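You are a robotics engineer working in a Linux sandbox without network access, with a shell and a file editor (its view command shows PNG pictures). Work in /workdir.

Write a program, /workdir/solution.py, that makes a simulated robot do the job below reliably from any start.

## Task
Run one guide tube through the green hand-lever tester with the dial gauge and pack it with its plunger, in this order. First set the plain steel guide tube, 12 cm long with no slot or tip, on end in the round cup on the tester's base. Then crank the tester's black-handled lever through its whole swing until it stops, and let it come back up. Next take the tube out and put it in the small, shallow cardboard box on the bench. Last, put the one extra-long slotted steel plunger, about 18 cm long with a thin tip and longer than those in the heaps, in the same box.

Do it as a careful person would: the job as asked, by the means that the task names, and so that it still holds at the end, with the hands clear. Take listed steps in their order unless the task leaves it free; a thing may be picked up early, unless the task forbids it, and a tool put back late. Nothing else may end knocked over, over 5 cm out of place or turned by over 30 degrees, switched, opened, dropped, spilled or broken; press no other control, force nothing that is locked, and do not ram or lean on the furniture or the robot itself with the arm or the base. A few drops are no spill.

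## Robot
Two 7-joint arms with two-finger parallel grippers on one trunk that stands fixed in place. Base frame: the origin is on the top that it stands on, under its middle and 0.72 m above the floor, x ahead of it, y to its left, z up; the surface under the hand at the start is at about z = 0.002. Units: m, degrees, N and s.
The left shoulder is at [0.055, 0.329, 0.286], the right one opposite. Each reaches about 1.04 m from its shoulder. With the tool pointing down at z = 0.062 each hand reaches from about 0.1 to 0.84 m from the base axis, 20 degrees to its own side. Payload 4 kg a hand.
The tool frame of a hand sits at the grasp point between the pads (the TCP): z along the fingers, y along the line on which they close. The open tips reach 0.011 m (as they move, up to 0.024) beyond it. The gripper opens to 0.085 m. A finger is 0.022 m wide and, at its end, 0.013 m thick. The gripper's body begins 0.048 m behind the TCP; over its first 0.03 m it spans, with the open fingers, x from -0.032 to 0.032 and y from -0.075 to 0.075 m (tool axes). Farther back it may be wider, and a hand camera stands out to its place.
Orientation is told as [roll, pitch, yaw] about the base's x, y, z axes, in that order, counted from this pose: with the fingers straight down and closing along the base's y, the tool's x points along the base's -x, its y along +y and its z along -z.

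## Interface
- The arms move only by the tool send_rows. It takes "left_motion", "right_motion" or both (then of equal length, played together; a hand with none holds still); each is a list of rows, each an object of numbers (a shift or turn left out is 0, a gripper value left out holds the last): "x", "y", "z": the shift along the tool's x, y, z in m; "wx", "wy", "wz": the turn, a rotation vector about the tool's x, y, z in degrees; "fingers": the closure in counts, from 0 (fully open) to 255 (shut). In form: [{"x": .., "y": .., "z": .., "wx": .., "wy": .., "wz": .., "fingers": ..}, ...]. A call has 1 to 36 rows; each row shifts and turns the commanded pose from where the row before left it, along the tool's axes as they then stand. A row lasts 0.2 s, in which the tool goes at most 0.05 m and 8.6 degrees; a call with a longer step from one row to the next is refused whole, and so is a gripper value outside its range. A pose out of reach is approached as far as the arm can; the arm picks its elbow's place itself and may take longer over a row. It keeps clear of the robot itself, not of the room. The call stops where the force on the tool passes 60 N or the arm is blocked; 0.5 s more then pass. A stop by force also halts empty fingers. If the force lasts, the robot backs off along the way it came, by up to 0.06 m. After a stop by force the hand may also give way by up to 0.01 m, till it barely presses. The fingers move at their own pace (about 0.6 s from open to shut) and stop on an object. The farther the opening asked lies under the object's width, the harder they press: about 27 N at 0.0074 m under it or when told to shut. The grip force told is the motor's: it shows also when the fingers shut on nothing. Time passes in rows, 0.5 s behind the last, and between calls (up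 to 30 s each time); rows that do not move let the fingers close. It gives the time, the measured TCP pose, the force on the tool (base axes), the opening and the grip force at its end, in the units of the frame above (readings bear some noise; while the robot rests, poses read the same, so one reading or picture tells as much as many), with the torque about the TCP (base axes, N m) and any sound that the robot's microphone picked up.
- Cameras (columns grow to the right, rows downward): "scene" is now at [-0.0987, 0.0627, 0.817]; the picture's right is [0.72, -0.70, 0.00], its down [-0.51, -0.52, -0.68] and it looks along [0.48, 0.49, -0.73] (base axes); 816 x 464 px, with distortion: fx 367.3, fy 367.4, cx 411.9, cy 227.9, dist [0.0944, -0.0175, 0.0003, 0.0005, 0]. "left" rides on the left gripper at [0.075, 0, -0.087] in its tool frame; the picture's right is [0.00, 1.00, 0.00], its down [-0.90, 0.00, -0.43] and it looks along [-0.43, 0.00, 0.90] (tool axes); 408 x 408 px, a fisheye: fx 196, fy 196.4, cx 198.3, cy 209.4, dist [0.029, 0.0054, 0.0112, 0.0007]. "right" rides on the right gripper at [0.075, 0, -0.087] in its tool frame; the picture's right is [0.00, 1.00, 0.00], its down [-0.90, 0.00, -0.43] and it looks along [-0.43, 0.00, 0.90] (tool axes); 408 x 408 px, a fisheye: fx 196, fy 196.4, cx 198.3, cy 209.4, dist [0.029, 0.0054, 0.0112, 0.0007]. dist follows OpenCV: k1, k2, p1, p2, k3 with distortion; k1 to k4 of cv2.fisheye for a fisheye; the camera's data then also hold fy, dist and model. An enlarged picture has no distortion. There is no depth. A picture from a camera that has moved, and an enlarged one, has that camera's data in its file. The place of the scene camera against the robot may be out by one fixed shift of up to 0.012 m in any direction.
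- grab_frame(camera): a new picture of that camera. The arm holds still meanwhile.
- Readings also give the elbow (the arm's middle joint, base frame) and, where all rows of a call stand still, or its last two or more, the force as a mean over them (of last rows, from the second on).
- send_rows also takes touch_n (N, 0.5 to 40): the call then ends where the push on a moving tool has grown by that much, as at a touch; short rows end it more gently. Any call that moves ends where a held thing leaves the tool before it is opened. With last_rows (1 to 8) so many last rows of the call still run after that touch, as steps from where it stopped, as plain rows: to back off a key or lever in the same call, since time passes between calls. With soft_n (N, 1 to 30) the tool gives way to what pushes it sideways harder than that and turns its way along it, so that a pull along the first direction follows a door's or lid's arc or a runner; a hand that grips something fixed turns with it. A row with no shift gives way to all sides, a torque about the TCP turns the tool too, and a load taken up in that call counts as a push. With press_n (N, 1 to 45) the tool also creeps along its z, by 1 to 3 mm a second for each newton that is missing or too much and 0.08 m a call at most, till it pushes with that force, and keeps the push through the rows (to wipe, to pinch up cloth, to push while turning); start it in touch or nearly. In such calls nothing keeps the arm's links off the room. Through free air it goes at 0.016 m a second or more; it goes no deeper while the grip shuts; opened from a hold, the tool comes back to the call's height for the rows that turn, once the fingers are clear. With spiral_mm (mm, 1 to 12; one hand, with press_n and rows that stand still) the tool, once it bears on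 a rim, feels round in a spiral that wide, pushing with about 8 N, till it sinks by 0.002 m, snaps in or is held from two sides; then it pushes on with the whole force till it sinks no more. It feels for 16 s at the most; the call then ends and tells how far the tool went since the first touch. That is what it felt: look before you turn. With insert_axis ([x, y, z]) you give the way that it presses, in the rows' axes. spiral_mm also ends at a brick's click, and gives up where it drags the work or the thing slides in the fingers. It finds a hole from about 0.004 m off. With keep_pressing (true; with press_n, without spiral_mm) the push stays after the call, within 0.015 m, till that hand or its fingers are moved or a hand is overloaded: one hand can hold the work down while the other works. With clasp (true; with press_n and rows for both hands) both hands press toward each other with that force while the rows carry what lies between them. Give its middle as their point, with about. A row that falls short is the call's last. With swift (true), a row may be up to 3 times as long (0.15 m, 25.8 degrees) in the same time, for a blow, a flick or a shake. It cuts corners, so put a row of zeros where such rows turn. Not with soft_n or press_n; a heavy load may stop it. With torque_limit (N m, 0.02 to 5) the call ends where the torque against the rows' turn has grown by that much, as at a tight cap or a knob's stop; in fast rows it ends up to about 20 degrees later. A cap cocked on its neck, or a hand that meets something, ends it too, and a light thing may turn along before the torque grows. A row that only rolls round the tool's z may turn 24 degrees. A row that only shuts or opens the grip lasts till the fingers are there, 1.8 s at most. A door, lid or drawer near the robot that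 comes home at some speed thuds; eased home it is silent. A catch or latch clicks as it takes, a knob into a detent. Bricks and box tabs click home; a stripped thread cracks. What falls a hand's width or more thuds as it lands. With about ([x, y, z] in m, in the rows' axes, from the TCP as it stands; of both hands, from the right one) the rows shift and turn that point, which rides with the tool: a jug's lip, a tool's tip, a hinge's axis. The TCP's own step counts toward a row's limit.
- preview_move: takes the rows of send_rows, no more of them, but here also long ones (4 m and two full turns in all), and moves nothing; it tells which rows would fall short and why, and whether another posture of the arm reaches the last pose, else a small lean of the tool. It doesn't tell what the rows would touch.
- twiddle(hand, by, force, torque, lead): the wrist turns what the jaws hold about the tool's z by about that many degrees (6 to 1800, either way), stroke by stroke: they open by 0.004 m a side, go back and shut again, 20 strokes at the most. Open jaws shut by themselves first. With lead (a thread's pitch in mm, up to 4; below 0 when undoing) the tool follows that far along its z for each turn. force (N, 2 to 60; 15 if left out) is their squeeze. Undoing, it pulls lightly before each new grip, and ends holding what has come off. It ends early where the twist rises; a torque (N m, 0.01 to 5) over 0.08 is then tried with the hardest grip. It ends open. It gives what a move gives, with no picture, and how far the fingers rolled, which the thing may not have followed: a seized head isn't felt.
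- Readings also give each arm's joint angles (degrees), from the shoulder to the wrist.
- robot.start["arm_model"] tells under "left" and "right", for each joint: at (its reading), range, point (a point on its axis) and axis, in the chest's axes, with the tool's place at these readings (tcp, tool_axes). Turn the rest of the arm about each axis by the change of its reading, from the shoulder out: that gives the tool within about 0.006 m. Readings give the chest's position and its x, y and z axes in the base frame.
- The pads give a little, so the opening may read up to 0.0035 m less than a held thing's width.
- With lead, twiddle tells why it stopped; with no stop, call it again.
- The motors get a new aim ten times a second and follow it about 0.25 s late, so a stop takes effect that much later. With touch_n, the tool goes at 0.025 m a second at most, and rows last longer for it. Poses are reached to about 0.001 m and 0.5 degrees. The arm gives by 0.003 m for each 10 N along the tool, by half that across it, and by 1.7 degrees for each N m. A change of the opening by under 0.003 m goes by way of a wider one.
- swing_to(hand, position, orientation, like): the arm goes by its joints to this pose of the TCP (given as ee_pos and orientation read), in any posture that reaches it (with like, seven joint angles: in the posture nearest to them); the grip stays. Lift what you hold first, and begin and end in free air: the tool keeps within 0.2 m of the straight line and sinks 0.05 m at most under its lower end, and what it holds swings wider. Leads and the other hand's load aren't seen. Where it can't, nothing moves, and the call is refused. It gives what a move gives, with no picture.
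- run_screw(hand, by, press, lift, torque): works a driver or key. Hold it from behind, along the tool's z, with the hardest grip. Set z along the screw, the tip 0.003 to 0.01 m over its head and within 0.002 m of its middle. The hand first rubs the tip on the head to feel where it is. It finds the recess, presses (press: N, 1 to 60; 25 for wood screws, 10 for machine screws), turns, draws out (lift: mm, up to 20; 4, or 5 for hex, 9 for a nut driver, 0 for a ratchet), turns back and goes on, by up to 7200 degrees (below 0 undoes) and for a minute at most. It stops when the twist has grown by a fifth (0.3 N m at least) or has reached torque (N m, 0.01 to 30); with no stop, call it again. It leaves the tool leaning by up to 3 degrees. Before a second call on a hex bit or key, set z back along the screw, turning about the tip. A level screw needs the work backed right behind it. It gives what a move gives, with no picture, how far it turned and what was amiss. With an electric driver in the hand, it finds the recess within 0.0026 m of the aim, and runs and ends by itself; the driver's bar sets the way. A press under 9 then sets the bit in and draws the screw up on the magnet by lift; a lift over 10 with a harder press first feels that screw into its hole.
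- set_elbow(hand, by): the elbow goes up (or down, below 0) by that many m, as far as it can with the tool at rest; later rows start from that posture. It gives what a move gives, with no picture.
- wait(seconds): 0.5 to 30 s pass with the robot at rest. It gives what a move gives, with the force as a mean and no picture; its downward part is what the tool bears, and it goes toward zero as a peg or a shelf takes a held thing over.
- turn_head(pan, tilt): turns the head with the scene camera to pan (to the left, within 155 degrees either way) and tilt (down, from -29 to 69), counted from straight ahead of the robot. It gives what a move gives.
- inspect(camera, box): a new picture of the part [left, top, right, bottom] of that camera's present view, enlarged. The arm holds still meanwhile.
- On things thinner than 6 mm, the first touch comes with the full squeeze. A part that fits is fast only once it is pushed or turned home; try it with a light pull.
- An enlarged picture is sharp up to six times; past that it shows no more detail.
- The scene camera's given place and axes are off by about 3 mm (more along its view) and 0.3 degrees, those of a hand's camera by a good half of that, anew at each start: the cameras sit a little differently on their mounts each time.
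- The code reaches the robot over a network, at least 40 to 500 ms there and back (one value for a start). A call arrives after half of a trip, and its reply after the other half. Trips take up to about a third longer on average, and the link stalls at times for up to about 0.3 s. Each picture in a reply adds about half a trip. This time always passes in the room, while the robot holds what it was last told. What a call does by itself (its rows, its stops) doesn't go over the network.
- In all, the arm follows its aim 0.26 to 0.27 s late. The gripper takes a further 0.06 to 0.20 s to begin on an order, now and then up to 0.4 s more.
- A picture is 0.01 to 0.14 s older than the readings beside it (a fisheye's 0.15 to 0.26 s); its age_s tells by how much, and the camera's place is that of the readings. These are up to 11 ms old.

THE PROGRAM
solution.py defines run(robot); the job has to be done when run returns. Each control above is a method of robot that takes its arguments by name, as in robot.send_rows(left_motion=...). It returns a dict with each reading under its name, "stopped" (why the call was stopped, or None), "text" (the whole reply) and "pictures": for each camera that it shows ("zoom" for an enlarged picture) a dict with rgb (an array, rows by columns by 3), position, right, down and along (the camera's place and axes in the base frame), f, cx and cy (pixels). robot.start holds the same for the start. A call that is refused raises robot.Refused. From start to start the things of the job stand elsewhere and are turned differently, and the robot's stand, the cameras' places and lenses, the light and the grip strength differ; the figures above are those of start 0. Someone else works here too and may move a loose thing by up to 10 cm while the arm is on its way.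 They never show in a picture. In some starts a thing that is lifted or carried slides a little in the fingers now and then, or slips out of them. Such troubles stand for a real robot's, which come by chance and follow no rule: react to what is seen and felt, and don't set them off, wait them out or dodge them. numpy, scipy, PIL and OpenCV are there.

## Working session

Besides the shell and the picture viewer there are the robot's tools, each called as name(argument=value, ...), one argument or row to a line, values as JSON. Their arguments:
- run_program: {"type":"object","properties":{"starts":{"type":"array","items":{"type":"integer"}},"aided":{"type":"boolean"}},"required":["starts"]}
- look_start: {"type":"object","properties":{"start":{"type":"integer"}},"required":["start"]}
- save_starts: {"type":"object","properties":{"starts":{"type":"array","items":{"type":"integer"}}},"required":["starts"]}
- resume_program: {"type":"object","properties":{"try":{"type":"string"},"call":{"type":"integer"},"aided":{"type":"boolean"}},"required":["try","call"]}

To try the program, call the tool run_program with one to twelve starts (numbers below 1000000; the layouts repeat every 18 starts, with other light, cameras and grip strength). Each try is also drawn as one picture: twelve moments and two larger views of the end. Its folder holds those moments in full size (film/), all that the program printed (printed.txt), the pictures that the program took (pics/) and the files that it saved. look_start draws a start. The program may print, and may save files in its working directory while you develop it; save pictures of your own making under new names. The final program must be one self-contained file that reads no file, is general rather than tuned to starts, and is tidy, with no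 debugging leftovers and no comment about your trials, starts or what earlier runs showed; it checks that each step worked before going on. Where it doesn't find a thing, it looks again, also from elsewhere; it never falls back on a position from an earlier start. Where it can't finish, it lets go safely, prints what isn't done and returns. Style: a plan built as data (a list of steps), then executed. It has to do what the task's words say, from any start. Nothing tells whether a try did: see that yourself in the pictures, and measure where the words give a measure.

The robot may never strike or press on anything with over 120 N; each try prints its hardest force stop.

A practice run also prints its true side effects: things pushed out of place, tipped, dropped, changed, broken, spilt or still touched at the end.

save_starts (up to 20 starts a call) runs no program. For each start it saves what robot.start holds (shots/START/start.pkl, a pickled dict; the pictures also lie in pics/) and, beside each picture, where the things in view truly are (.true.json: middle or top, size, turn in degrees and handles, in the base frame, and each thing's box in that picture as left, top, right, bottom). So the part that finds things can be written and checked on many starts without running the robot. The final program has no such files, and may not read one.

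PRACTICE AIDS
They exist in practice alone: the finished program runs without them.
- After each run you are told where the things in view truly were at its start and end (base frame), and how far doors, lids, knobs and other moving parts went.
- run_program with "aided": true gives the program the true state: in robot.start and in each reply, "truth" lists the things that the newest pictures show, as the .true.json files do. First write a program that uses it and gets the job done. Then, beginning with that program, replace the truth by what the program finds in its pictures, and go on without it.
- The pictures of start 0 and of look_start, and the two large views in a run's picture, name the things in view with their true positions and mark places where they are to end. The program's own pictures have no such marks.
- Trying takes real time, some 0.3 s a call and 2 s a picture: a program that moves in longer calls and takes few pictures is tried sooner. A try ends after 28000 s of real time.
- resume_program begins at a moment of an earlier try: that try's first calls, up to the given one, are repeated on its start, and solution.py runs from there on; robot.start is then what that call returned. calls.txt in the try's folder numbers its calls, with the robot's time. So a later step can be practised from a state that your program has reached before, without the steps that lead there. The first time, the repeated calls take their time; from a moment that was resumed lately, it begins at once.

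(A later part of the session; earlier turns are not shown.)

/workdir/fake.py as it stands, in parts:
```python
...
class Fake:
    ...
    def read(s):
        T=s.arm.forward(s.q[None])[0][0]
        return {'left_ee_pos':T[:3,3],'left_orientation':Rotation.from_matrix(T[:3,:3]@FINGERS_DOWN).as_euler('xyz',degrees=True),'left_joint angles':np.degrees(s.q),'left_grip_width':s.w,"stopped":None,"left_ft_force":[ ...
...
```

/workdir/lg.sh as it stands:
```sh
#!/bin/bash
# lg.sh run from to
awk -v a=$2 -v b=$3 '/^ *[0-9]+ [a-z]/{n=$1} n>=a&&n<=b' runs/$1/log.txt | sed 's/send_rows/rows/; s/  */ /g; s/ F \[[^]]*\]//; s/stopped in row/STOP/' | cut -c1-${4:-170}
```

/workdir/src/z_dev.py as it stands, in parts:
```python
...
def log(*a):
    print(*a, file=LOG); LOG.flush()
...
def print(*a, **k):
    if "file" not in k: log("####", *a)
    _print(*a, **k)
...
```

run_program(
  starts=[0,1,2,3,4,5,6,7,8,9],
  aided=true,
)

```text
start 0: the program ran to its end; ended at 353 s after 134 calls; force stops 0; side effects: none; picture: runs/014_start0/film.png
truly, at the start (base frame, m): guide tube middle [0.291, 0.21, 0.007], turned 90.0 degrees; tester's cup top [0.31, 0.535, 0.039], turned 90.0 degrees; pack box top [0.559, 0.35, 0.004], turned -112.0 degrees; long plunger middle [0.18, 0.243, 0.01], turned -90.0 degrees; tester ram middle [0.31, 0.535, 0.334], slid to -0.0 (shut 0.0, open 0.06); slotted plunger middle [0.341, -0.333, 0.029], turned -85.0 degrees; slotted plunger middle [0.289, -0.295, 0.023], turned 93.0 degrees; slotted plunger middle [0.428, -0.245, 0.028], turned 156.0 degrees; slotted plunger middle [0.393, -0.258, 0.022], turned 70.0 degrees; slotted plunger middle [0.338, -0.322, 0.014], turned -3.0 degrees; small striker middle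 [0.404, -0.375, 0.025], turned -49.0 degrees; slotted plunger middle [0.355, -0.264, 0.017], turned 59.0 degrees; slotted plunger middle [0.431, -0.169, 0.038], turned 73.0 degrees; slotted plunger middle [0.333, -0.341, 0.011], turned -98.0 degrees; slotted plunger middle [0.438, -0.289, 0.011], turned 11.0 degrees; small striker middle [0.406, -0.391, 0.008], turned -119.0 degrees
truly, at the end (base frame, m): guide tube middle [0.58, 0.371, 0.011], turned 12.0 degrees; tester's cup top [0.31, 0.535, 0.039], turned 90.0 degrees; tester lever middle [0.253, 0.577, 0.445], turned to -0.0 degrees (shut 0.0, open 80.0); pack box top [0.56, 0.349, 0.004], turned -112.0 degrees; long plunger middle [0.561, 0.349, 0.014], turned -173.0 degrees; small packing box middle [0.56, 0.349, 0.025], turned -112.0 degrees; oily rag middle [0.59, 0.518, 0.001]; punch plunger middle [0.554, 0.103, 0.014], slid to -0.0 (shut 0.0, open 0.018); tester platen middle [0.31, 0.535, 0.041], slid to -0.0 (shut 0.0, open 0.006); spring punch middle [0.628, 0.101, 0.014], turned 89.0 degrees; punch plunger middle [0.569, 0.071, 0.014], slid to -0.0 (shut 0.0, open 0.018); slotted plunger middle [0.341, -0.333, 0.029], turned -85.0 degrees; spring punch middle [0.643, 0.073, 0.014], turned 91.0 degrees; punch plunger middle [0.559, 0.04, 0.014], slid to -0.0 (shut 0.0, open 0.018); slotted plunger middle [0.289, -0.295, 0.023], turned 93.0 degrees; slotted plunger middle [0.428, -0.245, 0.028], turned 156.0 degrees
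truly, parts that move: tester ram slides from 0 (shut) to 60 (open) mm: -0 at the start, -0 to 58 on the way, 0 at the end; tester platen slides from 0 (shut) to 6 (open) mm: -0 at the start, -0 to 0.2 on the way, -0 at the end; punch plunger slides from 0 (shut) to 18 (open) mm: -0 at the start, -0 to -0 on the way, -0 at the end; tester lever turns from 0 (shut) to 80 (open) degrees: -0 at the start, -0 to 80 on the way, -0 at the end
Done: find the tester and its cup
set the guide tube on end in the cup: a move was stopped: the held thing left the tool
Done: set the guide tube on end in the cup
Done: crank the lever to its stop and let it come back up
Done: put the guide tube in the box
Done: put the long plunger in the box
Done: see that the guide tube is still in the box

start 1: the program ran to its end; ended at 429 s after 149 calls; force stops 0; side effects: none; picture: runs/014_start1/film.png
truly, at the start (base frame, m): guide tube middle [0.341, 0.31, 0.007], turned 90.0 degrees; tester's cup top [0.36, 0.635, 0.039], turned 90.0 degrees; tester lever middle [0.303, 0.677, 0.445], turned to -0.0 degrees (shut 0.0, open 80.0); pack box top [0.654, 0.417, 0.004], turned -88.0 degrees; long plunger middle [0.23, 0.343, 0.01], turned -90.0 degrees; tester ram middle [0.36, 0.635, 0.334], slid to -0.0 (shut 0.0, open 0.06); slotted plunger middle [0.393, -0.326, 0.019], turned 73.0 degrees; slotted plunger middle [0.391, -0.233, 0.029], turned -85.0 degrees; slotted plunger middle [0.409, -0.445, 0.04], turned 60.0 degrees; slotted plunger middle [0.381, -0.373, 0.011], turned -55.0 degrees; small striker middle [0.454, -0.275, 0.025], turned -49.0 degrees; wide chrome muzzle middle [0.409, -0.512, 0.053], turned 156.0 degrees; slotted plunger middle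 [0.298, -0.303, 0.011], turned 135.0 degrees; small striker middle [0.299, -0.369, 0.008], turned -94.0 degrees; small striker middle [0.519, -0.372, 0.042], turned -109.0 degrees; slotted plunger middle [0.346, -0.274, 0.011], turned -19.0 degrees
truly, at the end (base frame, m): guide tube middle [0.637, 0.449, 0.011], turned 146.0 degrees; tester's cup top [0.36, 0.635, 0.039], turned 90.0 degrees; tester lever middle [0.303, 0.677, 0.445], turned to -0.0 degrees (shut 0.0, open 80.0); pack box top [0.649, 0.416, 0.004], turned -91.0 degrees; long plunger middle [0.644, 0.413, 0.014], turned -22.0 degrees; small packing box middle [0.649, 0.416, 0.025], turned -91.0 degrees; oily rag middle [0.64, 0.618, 0.001]; punch plunger middle [0.604, 0.203, 0.014], slid to -0.0 (shut 0.0, open 0.018); spring punch middle [0.678, 0.201, 0.014], turned 89.0 degrees; punch plunger middle [0.619, 0.171, 0.014], slid to -0.0 (shut 0.0, open 0.018); tester ram middle [0.36, 0.635, 0.334], slid to 0.0 (shut 0.0, open 0.06); spring punch middle [0.693, 0.173, 0.014], turned 91.0 degrees; punch plunger middle [0.609, 0.14, 0.014], slid to -0.0 (shut 0.0, open 0.018); spring punch middle [0.682, 0.144, 0.014], turned 93.0 degrees; tester platen middle [0.36, 0.635, 0.041], slid to -0.0 (shut 0.0, open 0.006); slotted plunger middle [0.393, -0.326, 0.019], turned 73.0 degrees
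truly, parts that move: tester lever turns from 0 (shut) to 80 (open) degrees: -0 at the start, -0 to 80 on the way, -0 at the end; tester ram slides from 0 (shut) to 60 (open) mm: -0 at the start, -0 to 58 on the way, 0 at the end; tester platen slides from 0 (shut) to 6 (open) mm: -0 at the start, -0 to 0.2 on the way, -0 at the end; punch plunger slides from 0 (shut) to 18 (open) mm: -0 at the start, -0 to -0 on the way, -0 at the end
Done: find the tester and its cup
set the guide tube on end in the cup: a move was stopped: the held thing left the tool
Done: set the guide tube on end in the cup
Done: crank the lever to its stop and let it come back up
Done: put the guide tube in the box
Done: put the long plunger in the box
Done: see that the guide tube is still in the box

start 2: the program ran to its end; ended at 410 s after 156 calls; force stops 0; side effects: none; picture: runs/014_start2/film.png
truly, at the start (base frame, m): guide tube middle [0.291, 0.31, 0.007], turned 90.0 degrees; tester's cup top [0.31, 0.635, 0.039], turned 90.0 degrees; tester lever middle [0.253, 0.677, 0.445], turned to -0.0 degrees (shut 0.0, open 80.0); pack box top [0.572, 0.452, 0.004], turned -163.0 degrees; long plunger middle [0.18, 0.343, 0.01], turned -90.0 degrees; tester ram middle [0.31, 0.635, 0.334], slid to -0.0 (shut 0.0, open 0.06); small striker middle [0.469, -0.372, 0.042], turned -109.0 degrees; small striker middle [0.404, -0.275, 0.025], turned -49.0 degrees; slotted plunger middle [0.359, -0.445, 0.04], turned 60.0 degrees; slotted plunger middle [0.341, -0.233, 0.029], turned -85.0 degrees; slotted plunger middle [0.343, -0.326, 0.019], turned 73.0 degrees; slotted plunger middle [0.331, -0.373, 0.011], turned -55.0 degrees; wide chrome muzzle middle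 [0.359, -0.512, 0.053], turned 156.0 degrees; small striker middle [0.406, -0.291, 0.008], turned -119.0 degrees; thin tube middle [0.351, -0.281, 0.008], turned 72.0 degrees; slotted plunger middle [0.455, -0.454, 0.027], turned -155.0 degrees
truly, at the end (base frame, m): guide tube middle [0.536, 0.457, 0.011], turned 141.0 degrees; tester's cup top [0.31, 0.635, 0.039], turned 90.0 degrees; tester lever middle [0.253, 0.677, 0.445], turned to -0.0 degrees (shut 0.0, open 80.0); pack box top [0.572, 0.456, 0.004], turned -162.0 degrees; long plunger middle [0.571, 0.454, 0.015], turned -26.0 degrees; small packing box middle [0.572, 0.456, 0.025], turned -162.0 degrees; oily rag middle [0.59, 0.618, 0.001]; tester ram middle [0.31, 0.635, 0.334], slid to 0.0 (shut 0.0, open 0.06); tester platen middle [0.31, 0.635, 0.041], slid to -0.0 (shut 0.0, open 0.006); punch plunger middle [0.554, 0.203, 0.014], slid to -0.0 (shut 0.0, open 0.018); spring punch middle [0.628, 0.201, 0.014], turned 89.0 degrees; small striker middle [0.469, -0.372, 0.042], turned -109.0 degrees; small striker middle [0.404, -0.275, 0.025], turned -49.0 degrees; slotted plunger middle [0.359, -0.445, 0.04], turned 60.0 degrees; slotted plunger middle [0.341, -0.233, 0.029], turned -85.0 degrees; slotted plunger middle [0.343, -0.326, 0.019], turned 73.0 degrees
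truly, parts that move: tester lever turns from 0 (shut) to 80 (open) degrees: -0 at the start, -0 to 80 on the way, -0 at the end; tester ram slides from 0 (shut) to 60 (open) mm: -0 at the start, -0 to 58 on the way, 0 at the end; tester platen slides from 0 (shut) to 6 (open) mm: -0 at the start, -0 to 0.2 on the way, -0 at the end; punch plunger slides from 0 (shut) to 18 (open) mm: -0 at the start, -0 to -0 on the way, -0 at the end
Done: find the tester and its cup
Done: set the guide tube on end in the cup
Done: crank the lever to its stop and let it come back up
put the guide tube in the box: a move was stopped: the held thing left the tool
Done: put the guide tube in the box
Done: put the long plunger in the box
Done: see that the guide tube is still in the box

start 3: the program ran to its end; ended at 390 s after 146 calls; force stops 0; side effects: none; picture: runs/014_start3/film.png
truly, at the start (base frame, m): guide tube middle [0.291, 0.26, 0.007], turned 90.0 degrees; tester's cup top [0.31, 0.585, 0.039], turned 90.0 degrees; tester lever middle [0.253, 0.627, 0.445], turned to -0.0 degrees (shut 0.0, open 80.0); pack box top [0.611, 0.28, 0.004], turned -17.0 degrees; long plunger middle [0.18, 0.293, 0.01], turned -90.0 degrees; tester ram middle [0.31, 0.585, 0.334], slid to -0.0 (shut 0.0, open 0.06); slotted plunger middle [0.341, -0.283, 0.029], turned -85.0 degrees; small striker middle [0.404, -0.325, 0.025], turned -49.0 degrees; slotted plunger middle [0.343, -0.376, 0.019], turned 73.0 degrees; small striker middle [0.469, -0.422, 0.042], turned -109.0 degrees; slotted plunger middle [0.289, -0.245, 0.023], turned 93.0 degrees; slotted plunger middle [0.338, -0.272, 0.014], turned -3.0 degrees; small striker middle [0.406, -0.341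, 0.008], turned -119.0 degrees; thin tube middle [0.351, -0.331, 0.008], turned 72.0 degrees; slotted plunger middle [0.331, -0.423, 0.011], turned -55.0 degrees; slotted plunger middle [0.333, -0.291, 0.011], turned -98.0 degrees
truly, at the end (base frame, m): guide tube middle [0.583, 0.302, 0.011], turned 105.0 degrees; tester's cup top [0.31, 0.585, 0.039], turned 90.0 degrees; tester lever middle [0.253, 0.627, 0.445], turned to -0.0 degrees (shut 0.0, open 80.0); pack box top [0.611, 0.28, 0.004], turned -17.0 degrees; long plunger middle [0.612, 0.278, 0.015], turned 100.0 degrees; small packing box middle [0.611, 0.28, 0.025], turned -17.0 degrees; punch plunger middle [0.554, 0.153, 0.014], slid to -0.0 (shut 0.0, open 0.018); spring punch middle [0.628, 0.151, 0.014], turned 89.0 degrees; punch plunger middle [0.569, 0.121, 0.014], slid to -0.0 (shut 0.0, open 0.018); spring punch middle [0.643, 0.123, 0.014], turned 91.0 degrees; punch plunger middle [0.559, 0.09, 0.014], slid to -0.0 (shut 0.0, open 0.018); spring punch middle [0.632, 0.094, 0.014], turned 93.0 degrees; spring punch middle [0.522, 0.013, 0.014], turned 92.0 degrees; clear bag middle [0.618, 0.011, 0.011]; slotted plunger middle [0.41, 0.047, 0.026], turned 80.0 degrees; slotted plunger middle [0.405, 0.058, 0.011], turned 73.0 degrees
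truly, parts that move: tester lever turns from 0 (shut) to 80 (open) degrees: -0 at the start, -0 to 80 on the way, -0 at the end; tester ram slides from 0 (shut) to 60 (open) mm: -0 at the start, -0 to 58 on the way, 0 at the end; tester platen slides from 0 (shut) to 6 (open) mm: -0 at the start, -0 to 0.2 on the way, -0 at the end; punch plunger slides from 0 (shut) to 18 (open) mm: -0 at the start, -0 to -0 on the way, -0 at the end
Done: find the tester and its cup
Done: set the guide tube on end in the cup
Done: crank the lever to its stop and let it come back up
put the guide tube in the box: a move was stopped: the held thing left the tool
Done: put the guide tube in the box
Done: put the long plunger in the box
Done: see that the guide tube is still in the box

start 4: the program ran to its end; ended at 395 s after 136 calls; force stops 0; side effects: none; picture: runs/014_start4/film.png
truly, at the start (base frame, m): guide tube middle [0.341, 0.21, 0.007], turned 90.0 degrees; tester's cup top [0.36, 0.535, 0.039], turned 90.0 degrees; tester lever middle [0.303, 0.577, 0.445], turned to -0.0 degrees (shut 0.0, open 80.0); pack box top [0.667, 0.327, 0.004], turned -61.0 degrees; long plunger middle [0.23, 0.243, 0.01], turned -90.0 degrees; tester ram middle [0.36, 0.535, 0.334], slid to -0.0 (shut 0.0, open 0.06); slotted plunger middle [0.391, -0.333, 0.029], turned -85.0 degrees; slotted plunger middle [0.339, -0.295, 0.023], turned 93.0 degrees; slotted plunger middle [0.291, -0.266, 0.024], turned 178.0 degrees; slotted plunger middle [0.443, -0.258, 0.022], turned 70.0 degrees; slotted plunger middle [0.388, -0.322, 0.014], turned -3.0 degrees; slotted plunger middle [0.383, -0.341, 0.011], turned -98.0 degrees; slotted plunger middle [0.357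, -0.308, 0.011], turned 93.0 degrees; slotted plunger middle [0.393, -0.426, 0.019], turned 73.0 degrees; slotted plunger middle [0.405, -0.264, 0.017], turned 59.0 degrees; slotted plunger middle [0.342, -0.25, 0.027], turned 75.0 degrees
truly, at the end (base frame, m): guide tube middle [0.669, 0.365, 0.011], turned 63.0 degrees; tester's cup top [0.36, 0.535, 0.039], turned 90.0 degrees; tester lever middle [0.303, 0.577, 0.445], turned to -0.0 degrees (shut 0.0, open 80.0); pack box top [0.672, 0.331, 0.004], turned -60.0 degrees; long plunger middle [0.671, 0.329, 0.014], turned -141.0 degrees; small packing box middle [0.672, 0.331, 0.025], turned -60.0 degrees; oily rag middle [0.64, 0.518, 0.001]; punch plunger middle [0.604, 0.103, 0.014], slid to -0.0 (shut 0.0, open 0.018); spring punch middle [0.678, 0.101, 0.014], turned 89.0 degrees; punch plunger middle [0.619, 0.071, 0.014], slid to -0.0 (shut 0.0, open 0.018); spring punch middle [0.693, 0.073, 0.014], turned 91.0 degrees; slotted plunger middle [0.391, -0.333, 0.029], turned -85.0 degrees; slotted plunger middle [0.339, -0.295, 0.023], turned 93.0 degrees; spring punch middle [0.682, 0.044, 0.014], turned 93.0 degrees; punch plunger middle [0.609, 0.04, 0.014], slid to -0.0 (shut 0.0, open 0.018); tester platen middle [0.36, 0.535, 0.041], slid to -0.0 (shut 0.0, open 0.006)
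truly, parts that move: tester lever turns from 0 (shut) to 80 (open) degrees: -0 at the start, -0 to 80 on the way, -0 at the end; tester ram slides from 0 (shut) to 60 (open) mm: -0 at the start, -0 to 58 on the way, 0 at the end; tester platen slides from 0 (shut) to 6 (open) mm: -0 at the start, -0 to 0.2 on the way, -0 at the end; punch plunger slides from 0 (shut) to 18 (open) mm: -0 at the start, -0 to -0 on the way, -0 at the end
Done: find the tester and its cup
Done: set the guide tube on end in the cup
Done: crank the lever to its stop and let it come back up
Done: put the guide tube in the box
put the long plunger in the box: a move was stopped: the held thing left the tool
Done: put the long plunger in the box
Done: see that the guide tube is still in the box

start 5: the program ran to its end; ended at 543 s after 206 calls; force stops 0; side effects: none; picture: runs/014_start5/film.png
truly, at the start (base frame, m): guide tube middle [0.341, 0.26, 0.007], turned 90.0 degrees; tester's cup top [0.36, 0.585, 0.039], turned 90.0 degrees; tester lever middle [0.303, 0.627, 0.445], turned to -0.0 degrees (shut 0.0, open 80.0); pack box top [0.654, 0.314, 0.004], turned -9.0 degrees; long plunger middle [0.23, 0.293, 0.01], turned -90.0 degrees; tester ram middle [0.36, 0.585, 0.334], slid to -0.0 (shut 0.0, open 0.06); slotted plunger middle [0.391, -0.283, 0.029], turned -85.0 degrees; slotted plunger middle [0.393, -0.376, 0.019], turned 73.0 degrees; slotted plunger middle [0.339, -0.245, 0.023], turned 93.0 degrees; small striker middle [0.454, -0.325, 0.025], turned -49.0 degrees; slotted plunger middle [0.383, -0.291, 0.011], turned -98.0 degrees; slotted plunger middle [0.346, -0.324, 0.011], turned -19.0 degrees; thin tube middle [0.401, -0.331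, 0.008], turned 72.0 degrees; slotted plunger middle [0.388, -0.272, 0.014], turned -3.0 degrees; slotted plunger middle [0.298, -0.353, 0.011], turned 135.0 degrees; slotted plunger middle [0.381, -0.423, 0.011], turned -55.0 degrees
truly, at the end (base frame, m): guide tube middle [0.624, 0.328, 0.011], turned -67.0 degrees; tester's cup top [0.36, 0.585, 0.039], turned 90.0 degrees; tester lever middle [0.303, 0.627, 0.445], turned to -0.0 degrees (shut 0.0, open 80.0); pack box top [0.654, 0.314, 0.004], turned -9.0 degrees; long plunger middle [0.472, 0.114, 0.013], turned -92.0 degrees; small packing box middle [0.654, 0.314, 0.025], turned -9.0 degrees; punch plunger middle [0.604, 0.153, 0.014], slid to -0.0 (shut 0.0, open 0.018); spring punch middle [0.678, 0.151, 0.014], turned 89.0 degrees; punch plunger middle [0.619, 0.121, 0.014], slid to -0.0 (shut 0.0, open 0.018); spring punch middle [0.693, 0.123, 0.014], turned 91.0 degrees; punch plunger middle [0.609, 0.09, 0.014], slid to -0.0 (shut 0.0, open 0.018); spring punch middle [0.682, 0.094, 0.014], turned 93.0 degrees; oily rag middle [0.64, 0.568, 0.001]; slotted plunger middle [0.462, 0.077, 0.011], turned 78.0 degrees; spring punch middle [0.573, 0.022, 0.015], turned 90.0 degrees; slotted plunger middle [0.464, 0.057, 0.011], turned 79.0 degrees
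truly, parts that move: tester lever turns from 0 (shut) to 80 (open) degrees: -0 at the start, -0 to 80 on the way, -0 at the end; tester ram slides from 0 (shut) to 60 (open) mm: -0 at the start, -0 to 58 on the way, 0 at the end; tester platen slides from 0 (shut) to 6 (open) mm: -0 at the start, -0 to 0.2 on the way, -0 at the end; punch plunger slides from 0 (shut) to 18 (open) mm: -0 at the start, -0.1 to -0 on the way, -0 at the end; gauge needle turns from -3 (shut) to 273 (open) degrees: 0 at the start, 0 to 0 on the way, 0 at the end
Done: find the tester and its cup
Done: set the guide tube on end in the cup
Done: crank the lever to its stop and let it come back up
Done: put the guide tube in the box
put the long plunger in the box: a move was stopped: the held thing left the tool
put the long plunger in the box: the hand met something on its way to the long plunger
put the long plunger in the box: the hand met something on its way to the long plunger
put the long plunger in the box: the hand met something on its way to the long plunger
put the long plunger in the box: the hand met something on its way to the long plunger
Not done: put the long plunger in the box; see that the guide tube is still in the box

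start 6: the program ran to its end; ended at 479 s after 157 calls; force stops 0; side effects: none; picture: runs/014_start6/film.png
truly, at the start (base frame, m): guide tube middle [0.291, 0.26, 0.007], turned 90.0 degrees; tester's cup top [0.31, 0.585, 0.039], turned 90.0 degrees; tester lever middle [0.253, 0.627, 0.445], turned to -0.0 degrees (shut 0.0, open 80.0); pack box top [0.596, 0.339, 0.004], turned 98.0 degrees; long plunger middle [0.18, 0.293, 0.01], turned -90.0 degrees; tester ram middle [0.31, 0.585, 0.334], slid to -0.0 (shut 0.0, open 0.06); slotted plunger middle [0.341, -0.283, 0.029], turned -85.0 degrees; small striker middle [0.404, -0.325, 0.025], turned -49.0 degrees; slotted plunger middle [0.343, -0.376, 0.019], turned 73.0 degrees; small striker middle [0.469, -0.422, 0.042], turned -109.0 degrees; slotted plunger middle [0.289, -0.245, 0.023], turned 93.0 degrees; slotted plunger middle [0.338, -0.272, 0.014], turned -3.0 degrees; small striker middle [0.406, -0.341, 0.008], turned -119.0 degrees; thin tube middle [0.351, -0.331, 0.008], turned 72.0 degrees; slotted plunger middle [0.331, -0.423, 0.011], turned -55.0 degrees; slotted plunger middle [0.333, -0.291, 0.011], turned -98.0 degrees
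truly, at the end (base frame, m): guide tube middle [0.579, 0.369, 0.011], turned 154.0 degrees; tester's cup top [0.31, 0.585, 0.039], turned 90.0 degrees; tester lever middle [0.253, 0.627, 0.445], turned to -0.0 degrees (shut 0.0, open 80.0); pack box top [0.596, 0.339, 0.004], turned 98.0 degrees; long plunger middle [0.594, 0.342, 0.014], turned -26.0 degrees; small packing box middle [0.596, 0.339, 0.025], turned 98.0 degrees; punch plunger middle [0.554, 0.153, 0.014], slid to -0.0 (shut 0.0, open 0.018); spring punch middle [0.628, 0.151, 0.014], turned 89.0 degrees; punch plunger middle [0.569, 0.121, 0.014], slid to -0.0 (shut 0.0, open 0.018); spring punch middle [0.643, 0.123, 0.014], turned 91.0 degrees; oily rag middle [0.59, 0.568, 0.001]; punch plunger middle [0.559, 0.09, 0.014], slid to -0.0 (shut 0.0, open 0.018); spring punch middle [0.632, 0.094, 0.014], turned 93.0 degrees; slotted plunger middle [0.341, -0.283, 0.029], turned -85.0 degrees; small striker middle [0.404, -0.325, 0.025], turned -48.0 degrees; slotted plunger middle [0.343, -0.376, 0.019], turned 73.0 degrees
truly, parts that move: tester lever turns from 0 (shut) to 80 (open) degrees: -0 at the start, -0 to 80 on the way, -0 at the end; tester ram slides from 0 (shut) to 60 (open) mm: -0 at the start, -0 to 58 on the way, 0 at the end; tester platen slides from 0 (shut) to 6 (open) mm: -0 at the start, -0 to 0.2 on the way, -0 at the end; punch plunger slides from 0 (shut) to 18 (open) mm: -0 at the start, -0 to -0 on the way, -0 at the end
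Done: find the tester and its cup
Done: set the guide tube on end in the cup
Done: crank the lever to its stop and let it come back up
Done: put the guide tube in the box
put the long plunger in the box: the box isn't where it was
Done: put the long plunger in the box
Done: see that the guide tube is still in the box

start 7: the program ran to its end; ended at 445 s after 122 calls; force stops 0; side effects: tester lever was not taken as far as it goes; picture: runs/014_start7/film.png
truly, at the start (base frame, m): guide tube middle [0.341, 0.21, 0.007], turned 90.0 degrees; tester's cup top [0.36, 0.535, 0.039], turned 90.0 degrees; pack box top [0.652, 0.318, 0.004], turned -22.0 degrees; long plunger middle [0.23, 0.243, 0.01], turned -90.0 degrees; tester ram middle [0.36, 0.535, 0.334], slid to -0.0 (shut 0.0, open 0.06); slotted plunger middle [0.391, -0.333, 0.029], turned -85.0 degrees; slotted plunger middle [0.339, -0.295, 0.023], turned 93.0 degrees; slotted plunger middle [0.291, -0.266, 0.024], turned 178.0 degrees; slotted plunger middle [0.443, -0.258, 0.022], turned 70.0 degrees; slotted plunger middle [0.388, -0.322, 0.014], turned -3.0 degrees; slotted plunger middle [0.383, -0.341, 0.011], turned -98.0 degrees; slotted plunger middle [0.357, -0.308, 0.011], turned 93.0 degrees; slotted plunger middle [0.393, -0.426, 0.019], turned 73.0 degrees; slotted plunger middle [0.405, -0.264, 0.017], turned 59.0 degrees; slotted plunger middle [0.342, -0.25, 0.027], turned 75.0 degrees; slotted plunger middle [0.346, -0.374, 0.011], turned -19.0 degrees
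truly, at the end (base frame, m): guide tube middle [0.392, 0.446, 0.059], turned -88.0 degrees; tester's cup top [0.36, 0.535, 0.039], turned 90.0 degrees; tester lever middle [0.303, 0.577, 0.445], turned to -0.0 degrees (shut 0.0, open 80.0); pack box top [0.652, 0.318, 0.004], turned -22.0 degrees; long plunger middle [0.23, 0.243, 0.01], turned -90.0 degrees; gauge needle middle [0.402, 0.527, 0.325], turned to -0.0 degrees (shut -3.0, open 273.0); tester ram middle [0.36, 0.535, 0.334], slid to -0.0 (shut 0.0, open 0.06); tester platen middle [0.36, 0.535, 0.041], slid to -0.0 (shut 0.0, open 0.006); oily rag middle [0.64, 0.518, 0.001]; small packing box middle [0.652, 0.318, 0.025], turned -22.0 degrees; slotted plunger middle [0.391, -0.333, 0.029], turned -85.0 degrees; slotted plunger middle [0.339, -0.295, 0.023], turned 93.0 degrees; slotted plunger middle [0.291, -0.266, 0.024], turned 178.0 degrees; slotted plunger middle [0.443, -0.258, 0.022], turned 70.0 degrees; slotted plunger middle [0.388, -0.322, 0.014], turned -3.0 degrees; slotted plunger middle [0.383, -0.341, 0.011], turned -98.0 degrees
truly, parts that move: tester ram slides from 0 (shut) to 60 (open) mm: -0 at the start, -0 to -0 on the way, -0 at the end; tester platen slides from 0 (shut) to 6 (open) mm: -0 at the start, -0 to -0 on the way, -0 at the end; punch plunger slides from 0 (shut) to 18 (open) mm: -0 at the start, -0 to -0 on the way, -0 at the end; gauge needle turns from -3 (shut) to 273 (open) degrees: -0 at the start, -0 to -0 on the way, -0 at the end; tester lever turns from 0 (shut) to 80 (open) degrees: -0 at the start, -0 to -0 on the way, -0 at the end
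Done: find the tester and its cup
set the guide tube on end in the cup: a move was stopped: the held thing left the tool
set the guide tube on end in the cup: the guide tube is nowhere to be seen
set the guide tube on end in the cup: the guide tube is nowhere to be seen
set the guide tube on end in the cup: the guide tube is nowhere to be seen
set the guide tube on end in the cup: the guide tube is nowhere to be seen
Not done: set the guide tube on end in the cup; crank the lever to its stop and let it come back up; put the guide tube in the box; put the long plunger in the box; see that the guide tube is still in the box

start 8: the program ran to its end; ended at 1319 s after 357 calls; force stops 0; side effects: tester lever was not taken as far as it goes; picture: runs/014_start8/film.png
truly, at the start (base frame, m): guide tube middle [0.291, 0.26, 0.007], turned 90.0 degrees; tester's cup top [0.31, 0.585, 0.039], turned 90.0 degrees; tester lever middle [0.253, 0.627, 0.445], turned to -0.0 degrees (shut 0.0, open 80.0); pack box top [0.57, 0.429, 0.004], turned 11.0 degrees; long plunger middle [0.18, 0.293, 0.01], turned -90.0 degrees; tester ram middle [0.31, 0.585, 0.334], slid to -0.0 (shut 0.0, open 0.06); slotted plunger middle [0.341, -0.283, 0.029], turned -85.0 degrees; small striker middle [0.404, -0.325, 0.025], turned -49.0 degrees; slotted plunger middle [0.343, -0.376, 0.019], turned 73.0 degrees; small striker middle [0.469, -0.422, 0.042], turned -109.0 degrees; slotted plunger middle [0.289, -0.245, 0.023], turned 93.0 degrees; slotted plunger middle [0.338, -0.272, 0.014], turned -3.0 degrees; small striker middle [0.406, -0.341, 0.008], turned -119.0 degrees; thin tube middle [0.351, -0.331, 0.008], turned 72.0 degrees; slotted plunger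 middle [0.331, -0.423, 0.011], turned -55.0 degrees; slotted plunger middle [0.333, -0.291, 0.011], turned -98.0 degrees
truly, at the end (base frame, m): guide tube middle [0.332, 0.572, 0.093], turned -36.0 degrees; tester's cup top [0.31, 0.585, 0.039], turned 90.0 degrees; tester lever middle [0.253, 0.627, 0.445], turned to -0.0 degrees (shut 0.0, open 80.0); pack box top [0.57, 0.429, 0.004], turned 11.0 degrees; long plunger middle [0.18, 0.293, 0.01], turned -90.0 degrees; tester ram middle [0.31, 0.585, 0.334], slid to -0.0 (shut 0.0, open 0.06); tester platen middle [0.31, 0.585, 0.041], slid to 0.0001 (shut 0.0, open 0.006); small packing box middle [0.57, 0.429, 0.025], turned 11.0 degrees; oily rag middle [0.59, 0.568, 0.001]; slotted plunger middle [0.341, -0.283, 0.029], turned -85.0 degrees; small striker middle [0.404, -0.325, 0.025], turned -49.0 degrees; slotted plunger middle [0.343, -0.376, 0.019], turned 73.0 degrees; small striker middle [0.469, -0.422, 0.042], turned -109.0 degrees; slotted plunger middle [0.289, -0.245, 0.023], turned 93.0 degrees; slotted plunger middle [0.338, -0.272, 0.014], turned -3.0 degrees; small striker middle [0.406, -0.341, 0.008], turned -119.0 degrees
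truly, parts that move: tester lever turns from 0 (shut) to 80 (open) degrees: -0 at the start, -0 to -0 on the way, -0 at the end; tester ram slides from 0 (shut) to 60 (open) mm: -0 at the start, -0 to -0 on the way, -0 at the end; tester platen slides from 0 (shut) to 6 (open) mm: -0 at the start, -0 to 0.2 on the way, 0.1 at the end; punch plunger slides from 0 (shut) to 18 (open) mm: -0 at the start, -0 to -0 on the way, -0 at the end; gauge needle turns from -3 (shut) to 273 (open) degrees: 2.7 at the start, 2.7 to 2.7 on the way, 2.7 at the end
Done: find the tester and its cup
set the guide tube on end in the cup: the guide tube doesn't stay where it is seen
set the guide tube on end in the cup: the guide tube doesn't stay where it is seen
set the guide tube on end in the cup: the guide tube doesn't stay where it is seen
set the guide tube on end in the cup: the guide tube doesn't stay where it is seen
Not done: set the guide tube on end in the cup; crank the lever to its stop and let it come back up; put the guide tube in the box; put the long plunger in the box; see that the guide tube is still in the box

start 9: the program ran to its end; ended at 425 s after 125 calls; force stops 0; side effects: tester lever was not taken as far as it goes; picture: runs/014_start9/film.png
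truly, at the start (base frame, m): guide tube middle [0.341, 0.21, 0.007], turned 90.0 degrees; tester's cup top [0.36, 0.535, 0.039], turned 90.0 degrees; tester lever middle [0.303, 0.577, 0.445], turned to -0.0 degrees (shut 0.0, open 80.0); pack box top [0.683, 0.238, 0.004], turned -73.0 degrees; long plunger middle [0.23, 0.243, 0.01], turned -90.0 degrees; tester ram middle [0.36, 0.535, 0.334], slid to -0.0 (shut 0.0, open 0.06); slotted plunger middle [0.391, -0.333, 0.029], turned -85.0 degrees; slotted plunger middle [0.339, -0.295, 0.023], turned 93.0 degrees; slotted plunger middle [0.291, -0.266, 0.024], turned 178.0 degrees; slotted plunger middle [0.443, -0.258, 0.022], turned 70.0 degrees; slotted plunger middle [0.388, -0.322, 0.014], turned -3.0 degrees; slotted plunger middle [0.383, -0.341, 0.011], turned -98.0 degrees; slotted plunger middle [0.357, -0.308, 0.011], turned 93.0 degrees; slotted plunger middle [0.393, -0.426, 0.019], turned 73.0 degrees; slotted plunger middle [0.405, -0.264, 0.017], turned 59.0 degrees; slotted plunger middle [0.342, -0.25, 0.027], turned 75.0 degrees
truly, at the end (base frame, m): guide tube middle [0.36, 0.564, 0.092], turned -93.0 degrees; tester's cup top [0.36, 0.535, 0.039], turned 90.0 degrees; tester lever middle [0.303, 0.577, 0.445], turned to -0.0 degrees (shut 0.0, open 80.0); pack box top [0.683, 0.238, 0.004], turned -73.0 degrees; long plunger middle [0.23, 0.243, 0.01], turned -90.0 degrees; tester ram middle [0.36, 0.535, 0.334], slid to -0.0 (shut 0.0, open 0.06); tester platen middle [0.36, 0.535, 0.041], slid to 0.0001 (shut 0.0, open 0.006); oily rag middle [0.64, 0.518, 0.001]; slotted plunger middle [0.391, -0.333, 0.029], turned -85.0 degrees; slotted plunger middle [0.339, -0.295, 0.023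], turned 93.0 degrees; slotted plunger middle [0.291, -0.266, 0.024], turned 178.0 degrees; slotted plunger middle [0.443, -0.258, 0.022], turned 70.0 degrees; slotted plunger middle [0.383, -0.341, 0.011], turned -98.0 degrees; slotted plunger middle [0.388, -0.322, 0.014], turned -3.0 degrees; slotted plunger middle [0.357, -0.308, 0.011], turned 93.0 degrees; slotted plunger middle [0.393, -0.426, 0.019], turned 73.0 degrees
truly, parts that move: tester lever turns from 0 (shut) to 80 (open) degrees: -0 at the start, -0 to -0 on the way, -0 at the end; tester ram slides from 0 (shut) to 60 (open) mm: -0 at the start, -0 to -0 on the way, -0 at the end; tester platen slides from 0 (shut) to 6 (open) mm: -0 at the start, -0 to 0.2 on the way, 0.1 at the end; punch plunger slides from 0 (shut) to 18 (open) mm: -0 at the start, -0 to -0 on the way, -0 at the end; gauge needle turns from -3 (shut) to 273 (open) degrees: 2.7 at the start, 2.7 to 2.7 on the way, 2.7 at the end
Done: find the tester and its cup
set the guide tube on end in the cup: the hand can't get at the guide tube
set the guide tube on end in the cup: the guide tube is nowhere to be seen
set the guide tube on end in the cup: the guide tube is nowhere to be seen
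set the guide tube on end in the cup: the guide tube is nowhere to be seen
Not done: set the guide tube on end in the cup; crank the lever to its stop and let it come back up; put the guide tube in the box; put the long plunger in the box; see that the guide tube is still in the box
```

```bash
cd /workdir && cat > inj.py <<'E'
import sys,glob,re
for f in sorted(glob.glob('runs/%s/log.txt'%sys.argv[1]),key=lambda f:int(f.split('start')[1].split('/')[0])):
    L=open(f).read().split('\n'); k=[i for i,l in enumerate(L) if 'INJECTED' in l]
    if not k: continue
    T=lambda ls:[re.sub(r' in tool.*','',l).replace('TRUE ','').strip() for l in ls if 'TRUE guide' in l or 'TRUE long' in l]
    n=[l.split()[0] for l in L[:k[0]] if re.match(r'\s*\d+ \w',l)][-1]
    print(f.split('/')[1][4:],'call',n,L[k[0]][14:],T(L[:k[0]])[-1:],'->',T(L[k[0]:k[0]+22])[-2:])
E
python3 inj.py '014_*'; ./lg.sh 014_start5 98 135 170 | grep -v "swing_to\|search\|TRUE pack" | head -40
```

```text
start0 call 21 slip ['guide tube ([0.329, 0.305, 0.091], 177.0, 114)'] -> ['guide tube ([0.355, 0.326, 0.007], 128.0, 90)']
start1 call 22 slip ['guide tube ([0.418, 0.529, 0.123], -101.0, 156)'] -> ['guide tube ([0.41, 0.547, 0.025], -141.0, 104)', 'guide tube ([0.409, 0.548, 0.024], -135.0, 107)']
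start2 call 68 slip ['guide tube ([0.438, 0.571, 0.134], -41.0, 159)'] -> ['guide tube ([0.415, 0.627, 0.011], -168.0, 93)', 'guide tube ([0.462, 0.648, 0.007], -156.0, 90)']
start3 call 74 slip ['guide tube ([0.524, 0.434, 0.122], -22.0, 126)'] -> ['guide tube ([0.475, 0.46, 0.014], -109.0, 96)']
start4 call 95 slip ['long plunger ([0.333, 0.262, 0.14], 119.0, 90)'] -> ['long plunger ([0.333, 0.262, 0.011], 151.0, 90)']
start5 call 94 slip ['long plunger ([0.487, 0.301, 0.141], 152.0, 90)'] -> ['long plunger ([0.471, 0.109, 0.013], -92.0, 90)', 'long plunger ([0.471, 0.111, 0.013], -92.0, 90)']
start6 call 12 move ['long plunger ([0.18, 0.293, 0.01], -90.0, 90)'] -> []
start7 call 23 slip ['guide tube ([0.385, 0.447, 0.14], -94.0, 180)'] -> ['guide tube ([0.393, 0.446, 0.059], -88.0, 179)', 'guide tube ([0.392, 0.446, 0.059], -88.0, 180)']
start8 call 21 tilt ['guide tube ([0.29, 0.26, 0.078], 90.0, 90)'] -> ['guide tube ([0.31, 0.586, 0.141], -53.0, 170)', 'guide tube ([0.315, 0.582, 0.142], -53.0, 170)']
start9 call 23 tilt ['guide tube ([0.341, 0.211, 0.077], 90.0, 90)'] -> ['guide tube ([0.358, 0.538, 0.098], -104.0, 171)', 'guide tube ([0.36, 0.564, 0.092], -93.0, 140)']
 98 rows t272.5 [0.4472, 0.2405, 0.2195] [0.0, 30.0, -123.0] w 0.0298 q [ 60 19 31 112 26 53 -103] 
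100 rows t276.5 [0.6298, 0.2741, 0.2149] [-0.1, 16.9, -119.9] w 0.0854 q [ 27 37 23 76 2 63 -70] 
101 grab_frame pic 19
 > fit ([0.6526 0.3114 0.0000 b170.0 p0.0] [0.416, 0.589, 0.229, 0.574]) 0.0s
102 grab_frame pic 20
 > spot_rod long plunger None 3.0s
 > packed long plunger False 3.5s
104 rows t282.1 [0.6303, 0.2733, 0.215] [-0.1, 16.9, -119.9] w 0.0854 q [ 27 37 23 75 2 64 -70] 
105 grab_frame pic 21
 > fit ([0.6524 0.3112 0.0000 b170.2 p0.0] [0.382, 0.65, 0.22, 0.595]) 0.1s
107 rows t289.3 [0.5046, 0.2908, 0.2182] [-0.1, 0.1, 149.9] w 0.0854 q [ 3 23 -2 94 1 62 24] 
108 grab_frame pic 22
 > spot_rod long plunger None 4.6s
110 rows t297.2 [0.5389, 0.2714, 0.3422] [-0.1, 0.1, 149.9] w 0.0854 q [ 5 24 -2 70 1 86 22] 
111 grab_frame pic 23
 > spot_rod long plunger None 6.9s
113 rows t308.1 [0.3775, 0.3599, 0.3446] [-0.1, 16.9, -180.0] w 0.0854 q [ -7 -11 0 112 -2 63 8] 
114 grab_frame pic 24
 > spot_rod long plunger None 5.9s
116 rows t318.5 [0.5274, 0.26, 0.3446] [-0.1, 16.9, 180.0] w 0.0854 q [ 10 10 -1 90 4 63 -12] 
117 grab_frame pic 25
 > fit ([0.4683 0.1075 0.0100 b-0.7 p0.0] [0.201, 0.17, 0.384, 0.016, 0.37, 0.126, 0.419, 0.351, 0.309, 0.34, 0.264, 0.275]) 0.1s
 > spot_rod long plunger [0.4683 0.1075 0.0100 b-0.7 p0.0] 6.5s
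 > choose_grip long plunger ([0.0280 0.0000 0.0152 b0.0 p0.0] [[0.468, 0.107, 0.08, -0.653, 0.0], [0.468, 0.107, 0.03, -0.653, 0.0], [0.468, 0.107, 0.01, -0.653, 0.0]] [0
119 rows t329.1 [0.4401, 0.108, 0.0952] [0.1, 0.0, 179.5] w 0.0604 q [ 30 33 0 105 0 42 -30] 
120 grab_frame pic 26
 > fit ([0.4691 0.1097 0.0100 b-1.8 p0.0] [0.305, 0.327, 0.12, 0.543, 0.075, 0.477, 0.102, 0.424, 0.422, 0.416, 0.276, 0.343]) 0.1s
 > spot_rod long plunger [0.4691 0.1097 0.0100 b-1.8 p0.0] 3.7s
121 rows t334.1 [0.4401, 0.108, 0.0952] [0.1, 0.0, 179.5] w 0.0405 q [ 30 33 0 105 0 42 -30] 
122 rows t337.0 [0.4416, 0.1099, 0.0591] [0.3, 0.0, 178.2] w 0.0405 q [ 29 37 -1 107 0 36 -28] STOP 11 (left hand): the force on the tool changed by as muc 
#### put the long plunger in the box: the hand met something on its way to the long plunger
123 rows t338.1 [0.4414, 0.11, 0.0584] [0.3, 0.0, 178.2] w 0.0504 q [ 29 37 -1 107 0 36 -28] 
124 rows t342.6 [0.442, 0.1108, 0.1291] [-0.1, -0.1, 178.2] w 0.0504 q [ 29 30 -1 103 0 48 -28] 
126 rows t346.1 [0.6089, 0.3114, 0.215] [-0.2, 17.0, 179.8] w 0.0853 q [ 3 26 1 93 0 44 -2] 
127 grab_frame pic 27
 > fit ([0.6515 0.3119 0.0000 b170.6 p0.0] [0.405, 0.615, 0.173, 0.659]) 0.0s
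128 grab_frame pic 28
 > spot_rod long plunger None 3.3s
 > packed long plunger False 3.9s
130 rows t352.2 [0.6083, 0.3121, 0.2149] [-0.2, 17.0, 179.8] w 0.0853 q [ 3 26 1 93 0 44 -2] 
```

View /workdir/runs/014_start5/film.png

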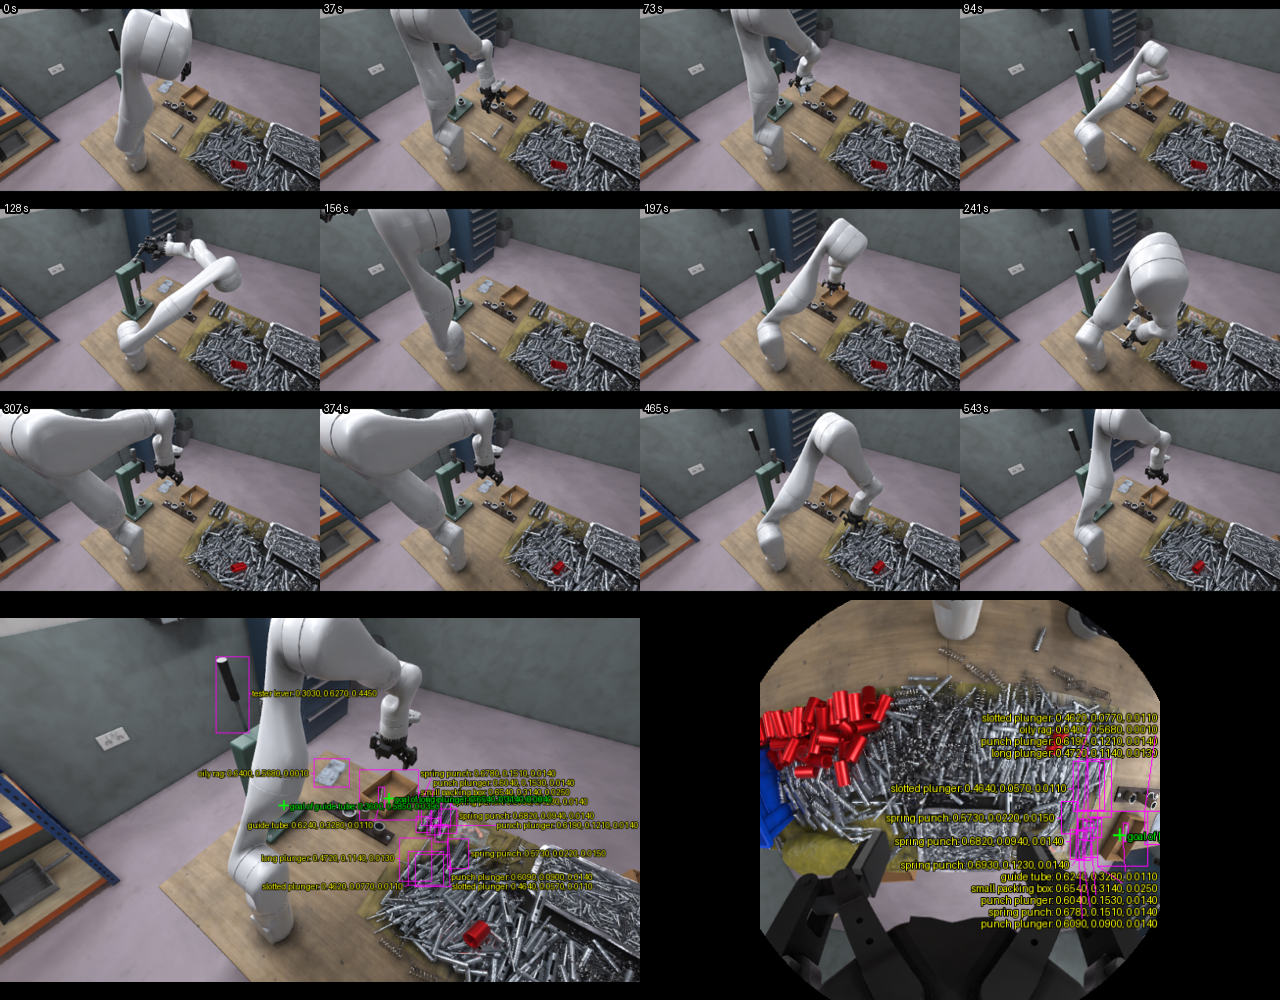

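```bash
cd /workdir && grep -l "left the tool" runs/*/*.txt | grep -v 014_; for f in $(grep -l "left the tool" runs/*/*.txt | grep -v 014_ | head -3); do echo == $f; grep -B7 -A6 "left the tool" $f | sed 's/  */ /g' | cut -c1-260 | head -24; done; ls runs | wc -l
```

```text
runs/006_start3/printed.txt
== runs/006_start3/printed.txt
glide 44.1 [0.3194, 0.5632, 0.1204] [0.3, -69.9, 114.6] w 0.0598 0.0 None {}
grip 45.5 [0.3194, 0.5632, 0.1204] [0.3, -69.9, 114.6] w 0.0136 42.6 None {}
 guide tube ([0.308, 0.587, 0.098], -67.0, 180) in tool [0.012 0.0003 0.0325]
glide 47.4 [0.3182, 0.5642, 0.1608] [0.2, -69.9, 114.7] w 0.0136 42.7 None {}
 guide tube ([0.307, 0.588, 0.138], -67.0, 180) in tool [0.0124 0.0001 0.0325]
glide 49.6 [0.3591, 0.4764, 0.162] [0.6, -70.1, 114.7] w 0.0136 43.3 None {}
 guide tube ([0.348, 0.501, 0.14], -67.0, 180) in tool [ 0.0115 -0.0005 0.0329]
glide 52.7 [0.3974, 0.4299, 0.1908] [-4.0, -32.0, 143.4] w 0.0 34.4 stopped in row 11 (left hand): the held thing left the tool; the commanded pose is now the measured one {'heard': 'thud', 'stopped in row 11 (left hand)': 'the held thing left the tool; the co
 guide tube ([0.33, 0.443, 0.007], 30.0, 90) in tool [0.0449 0.0428 0.1862]
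62
```

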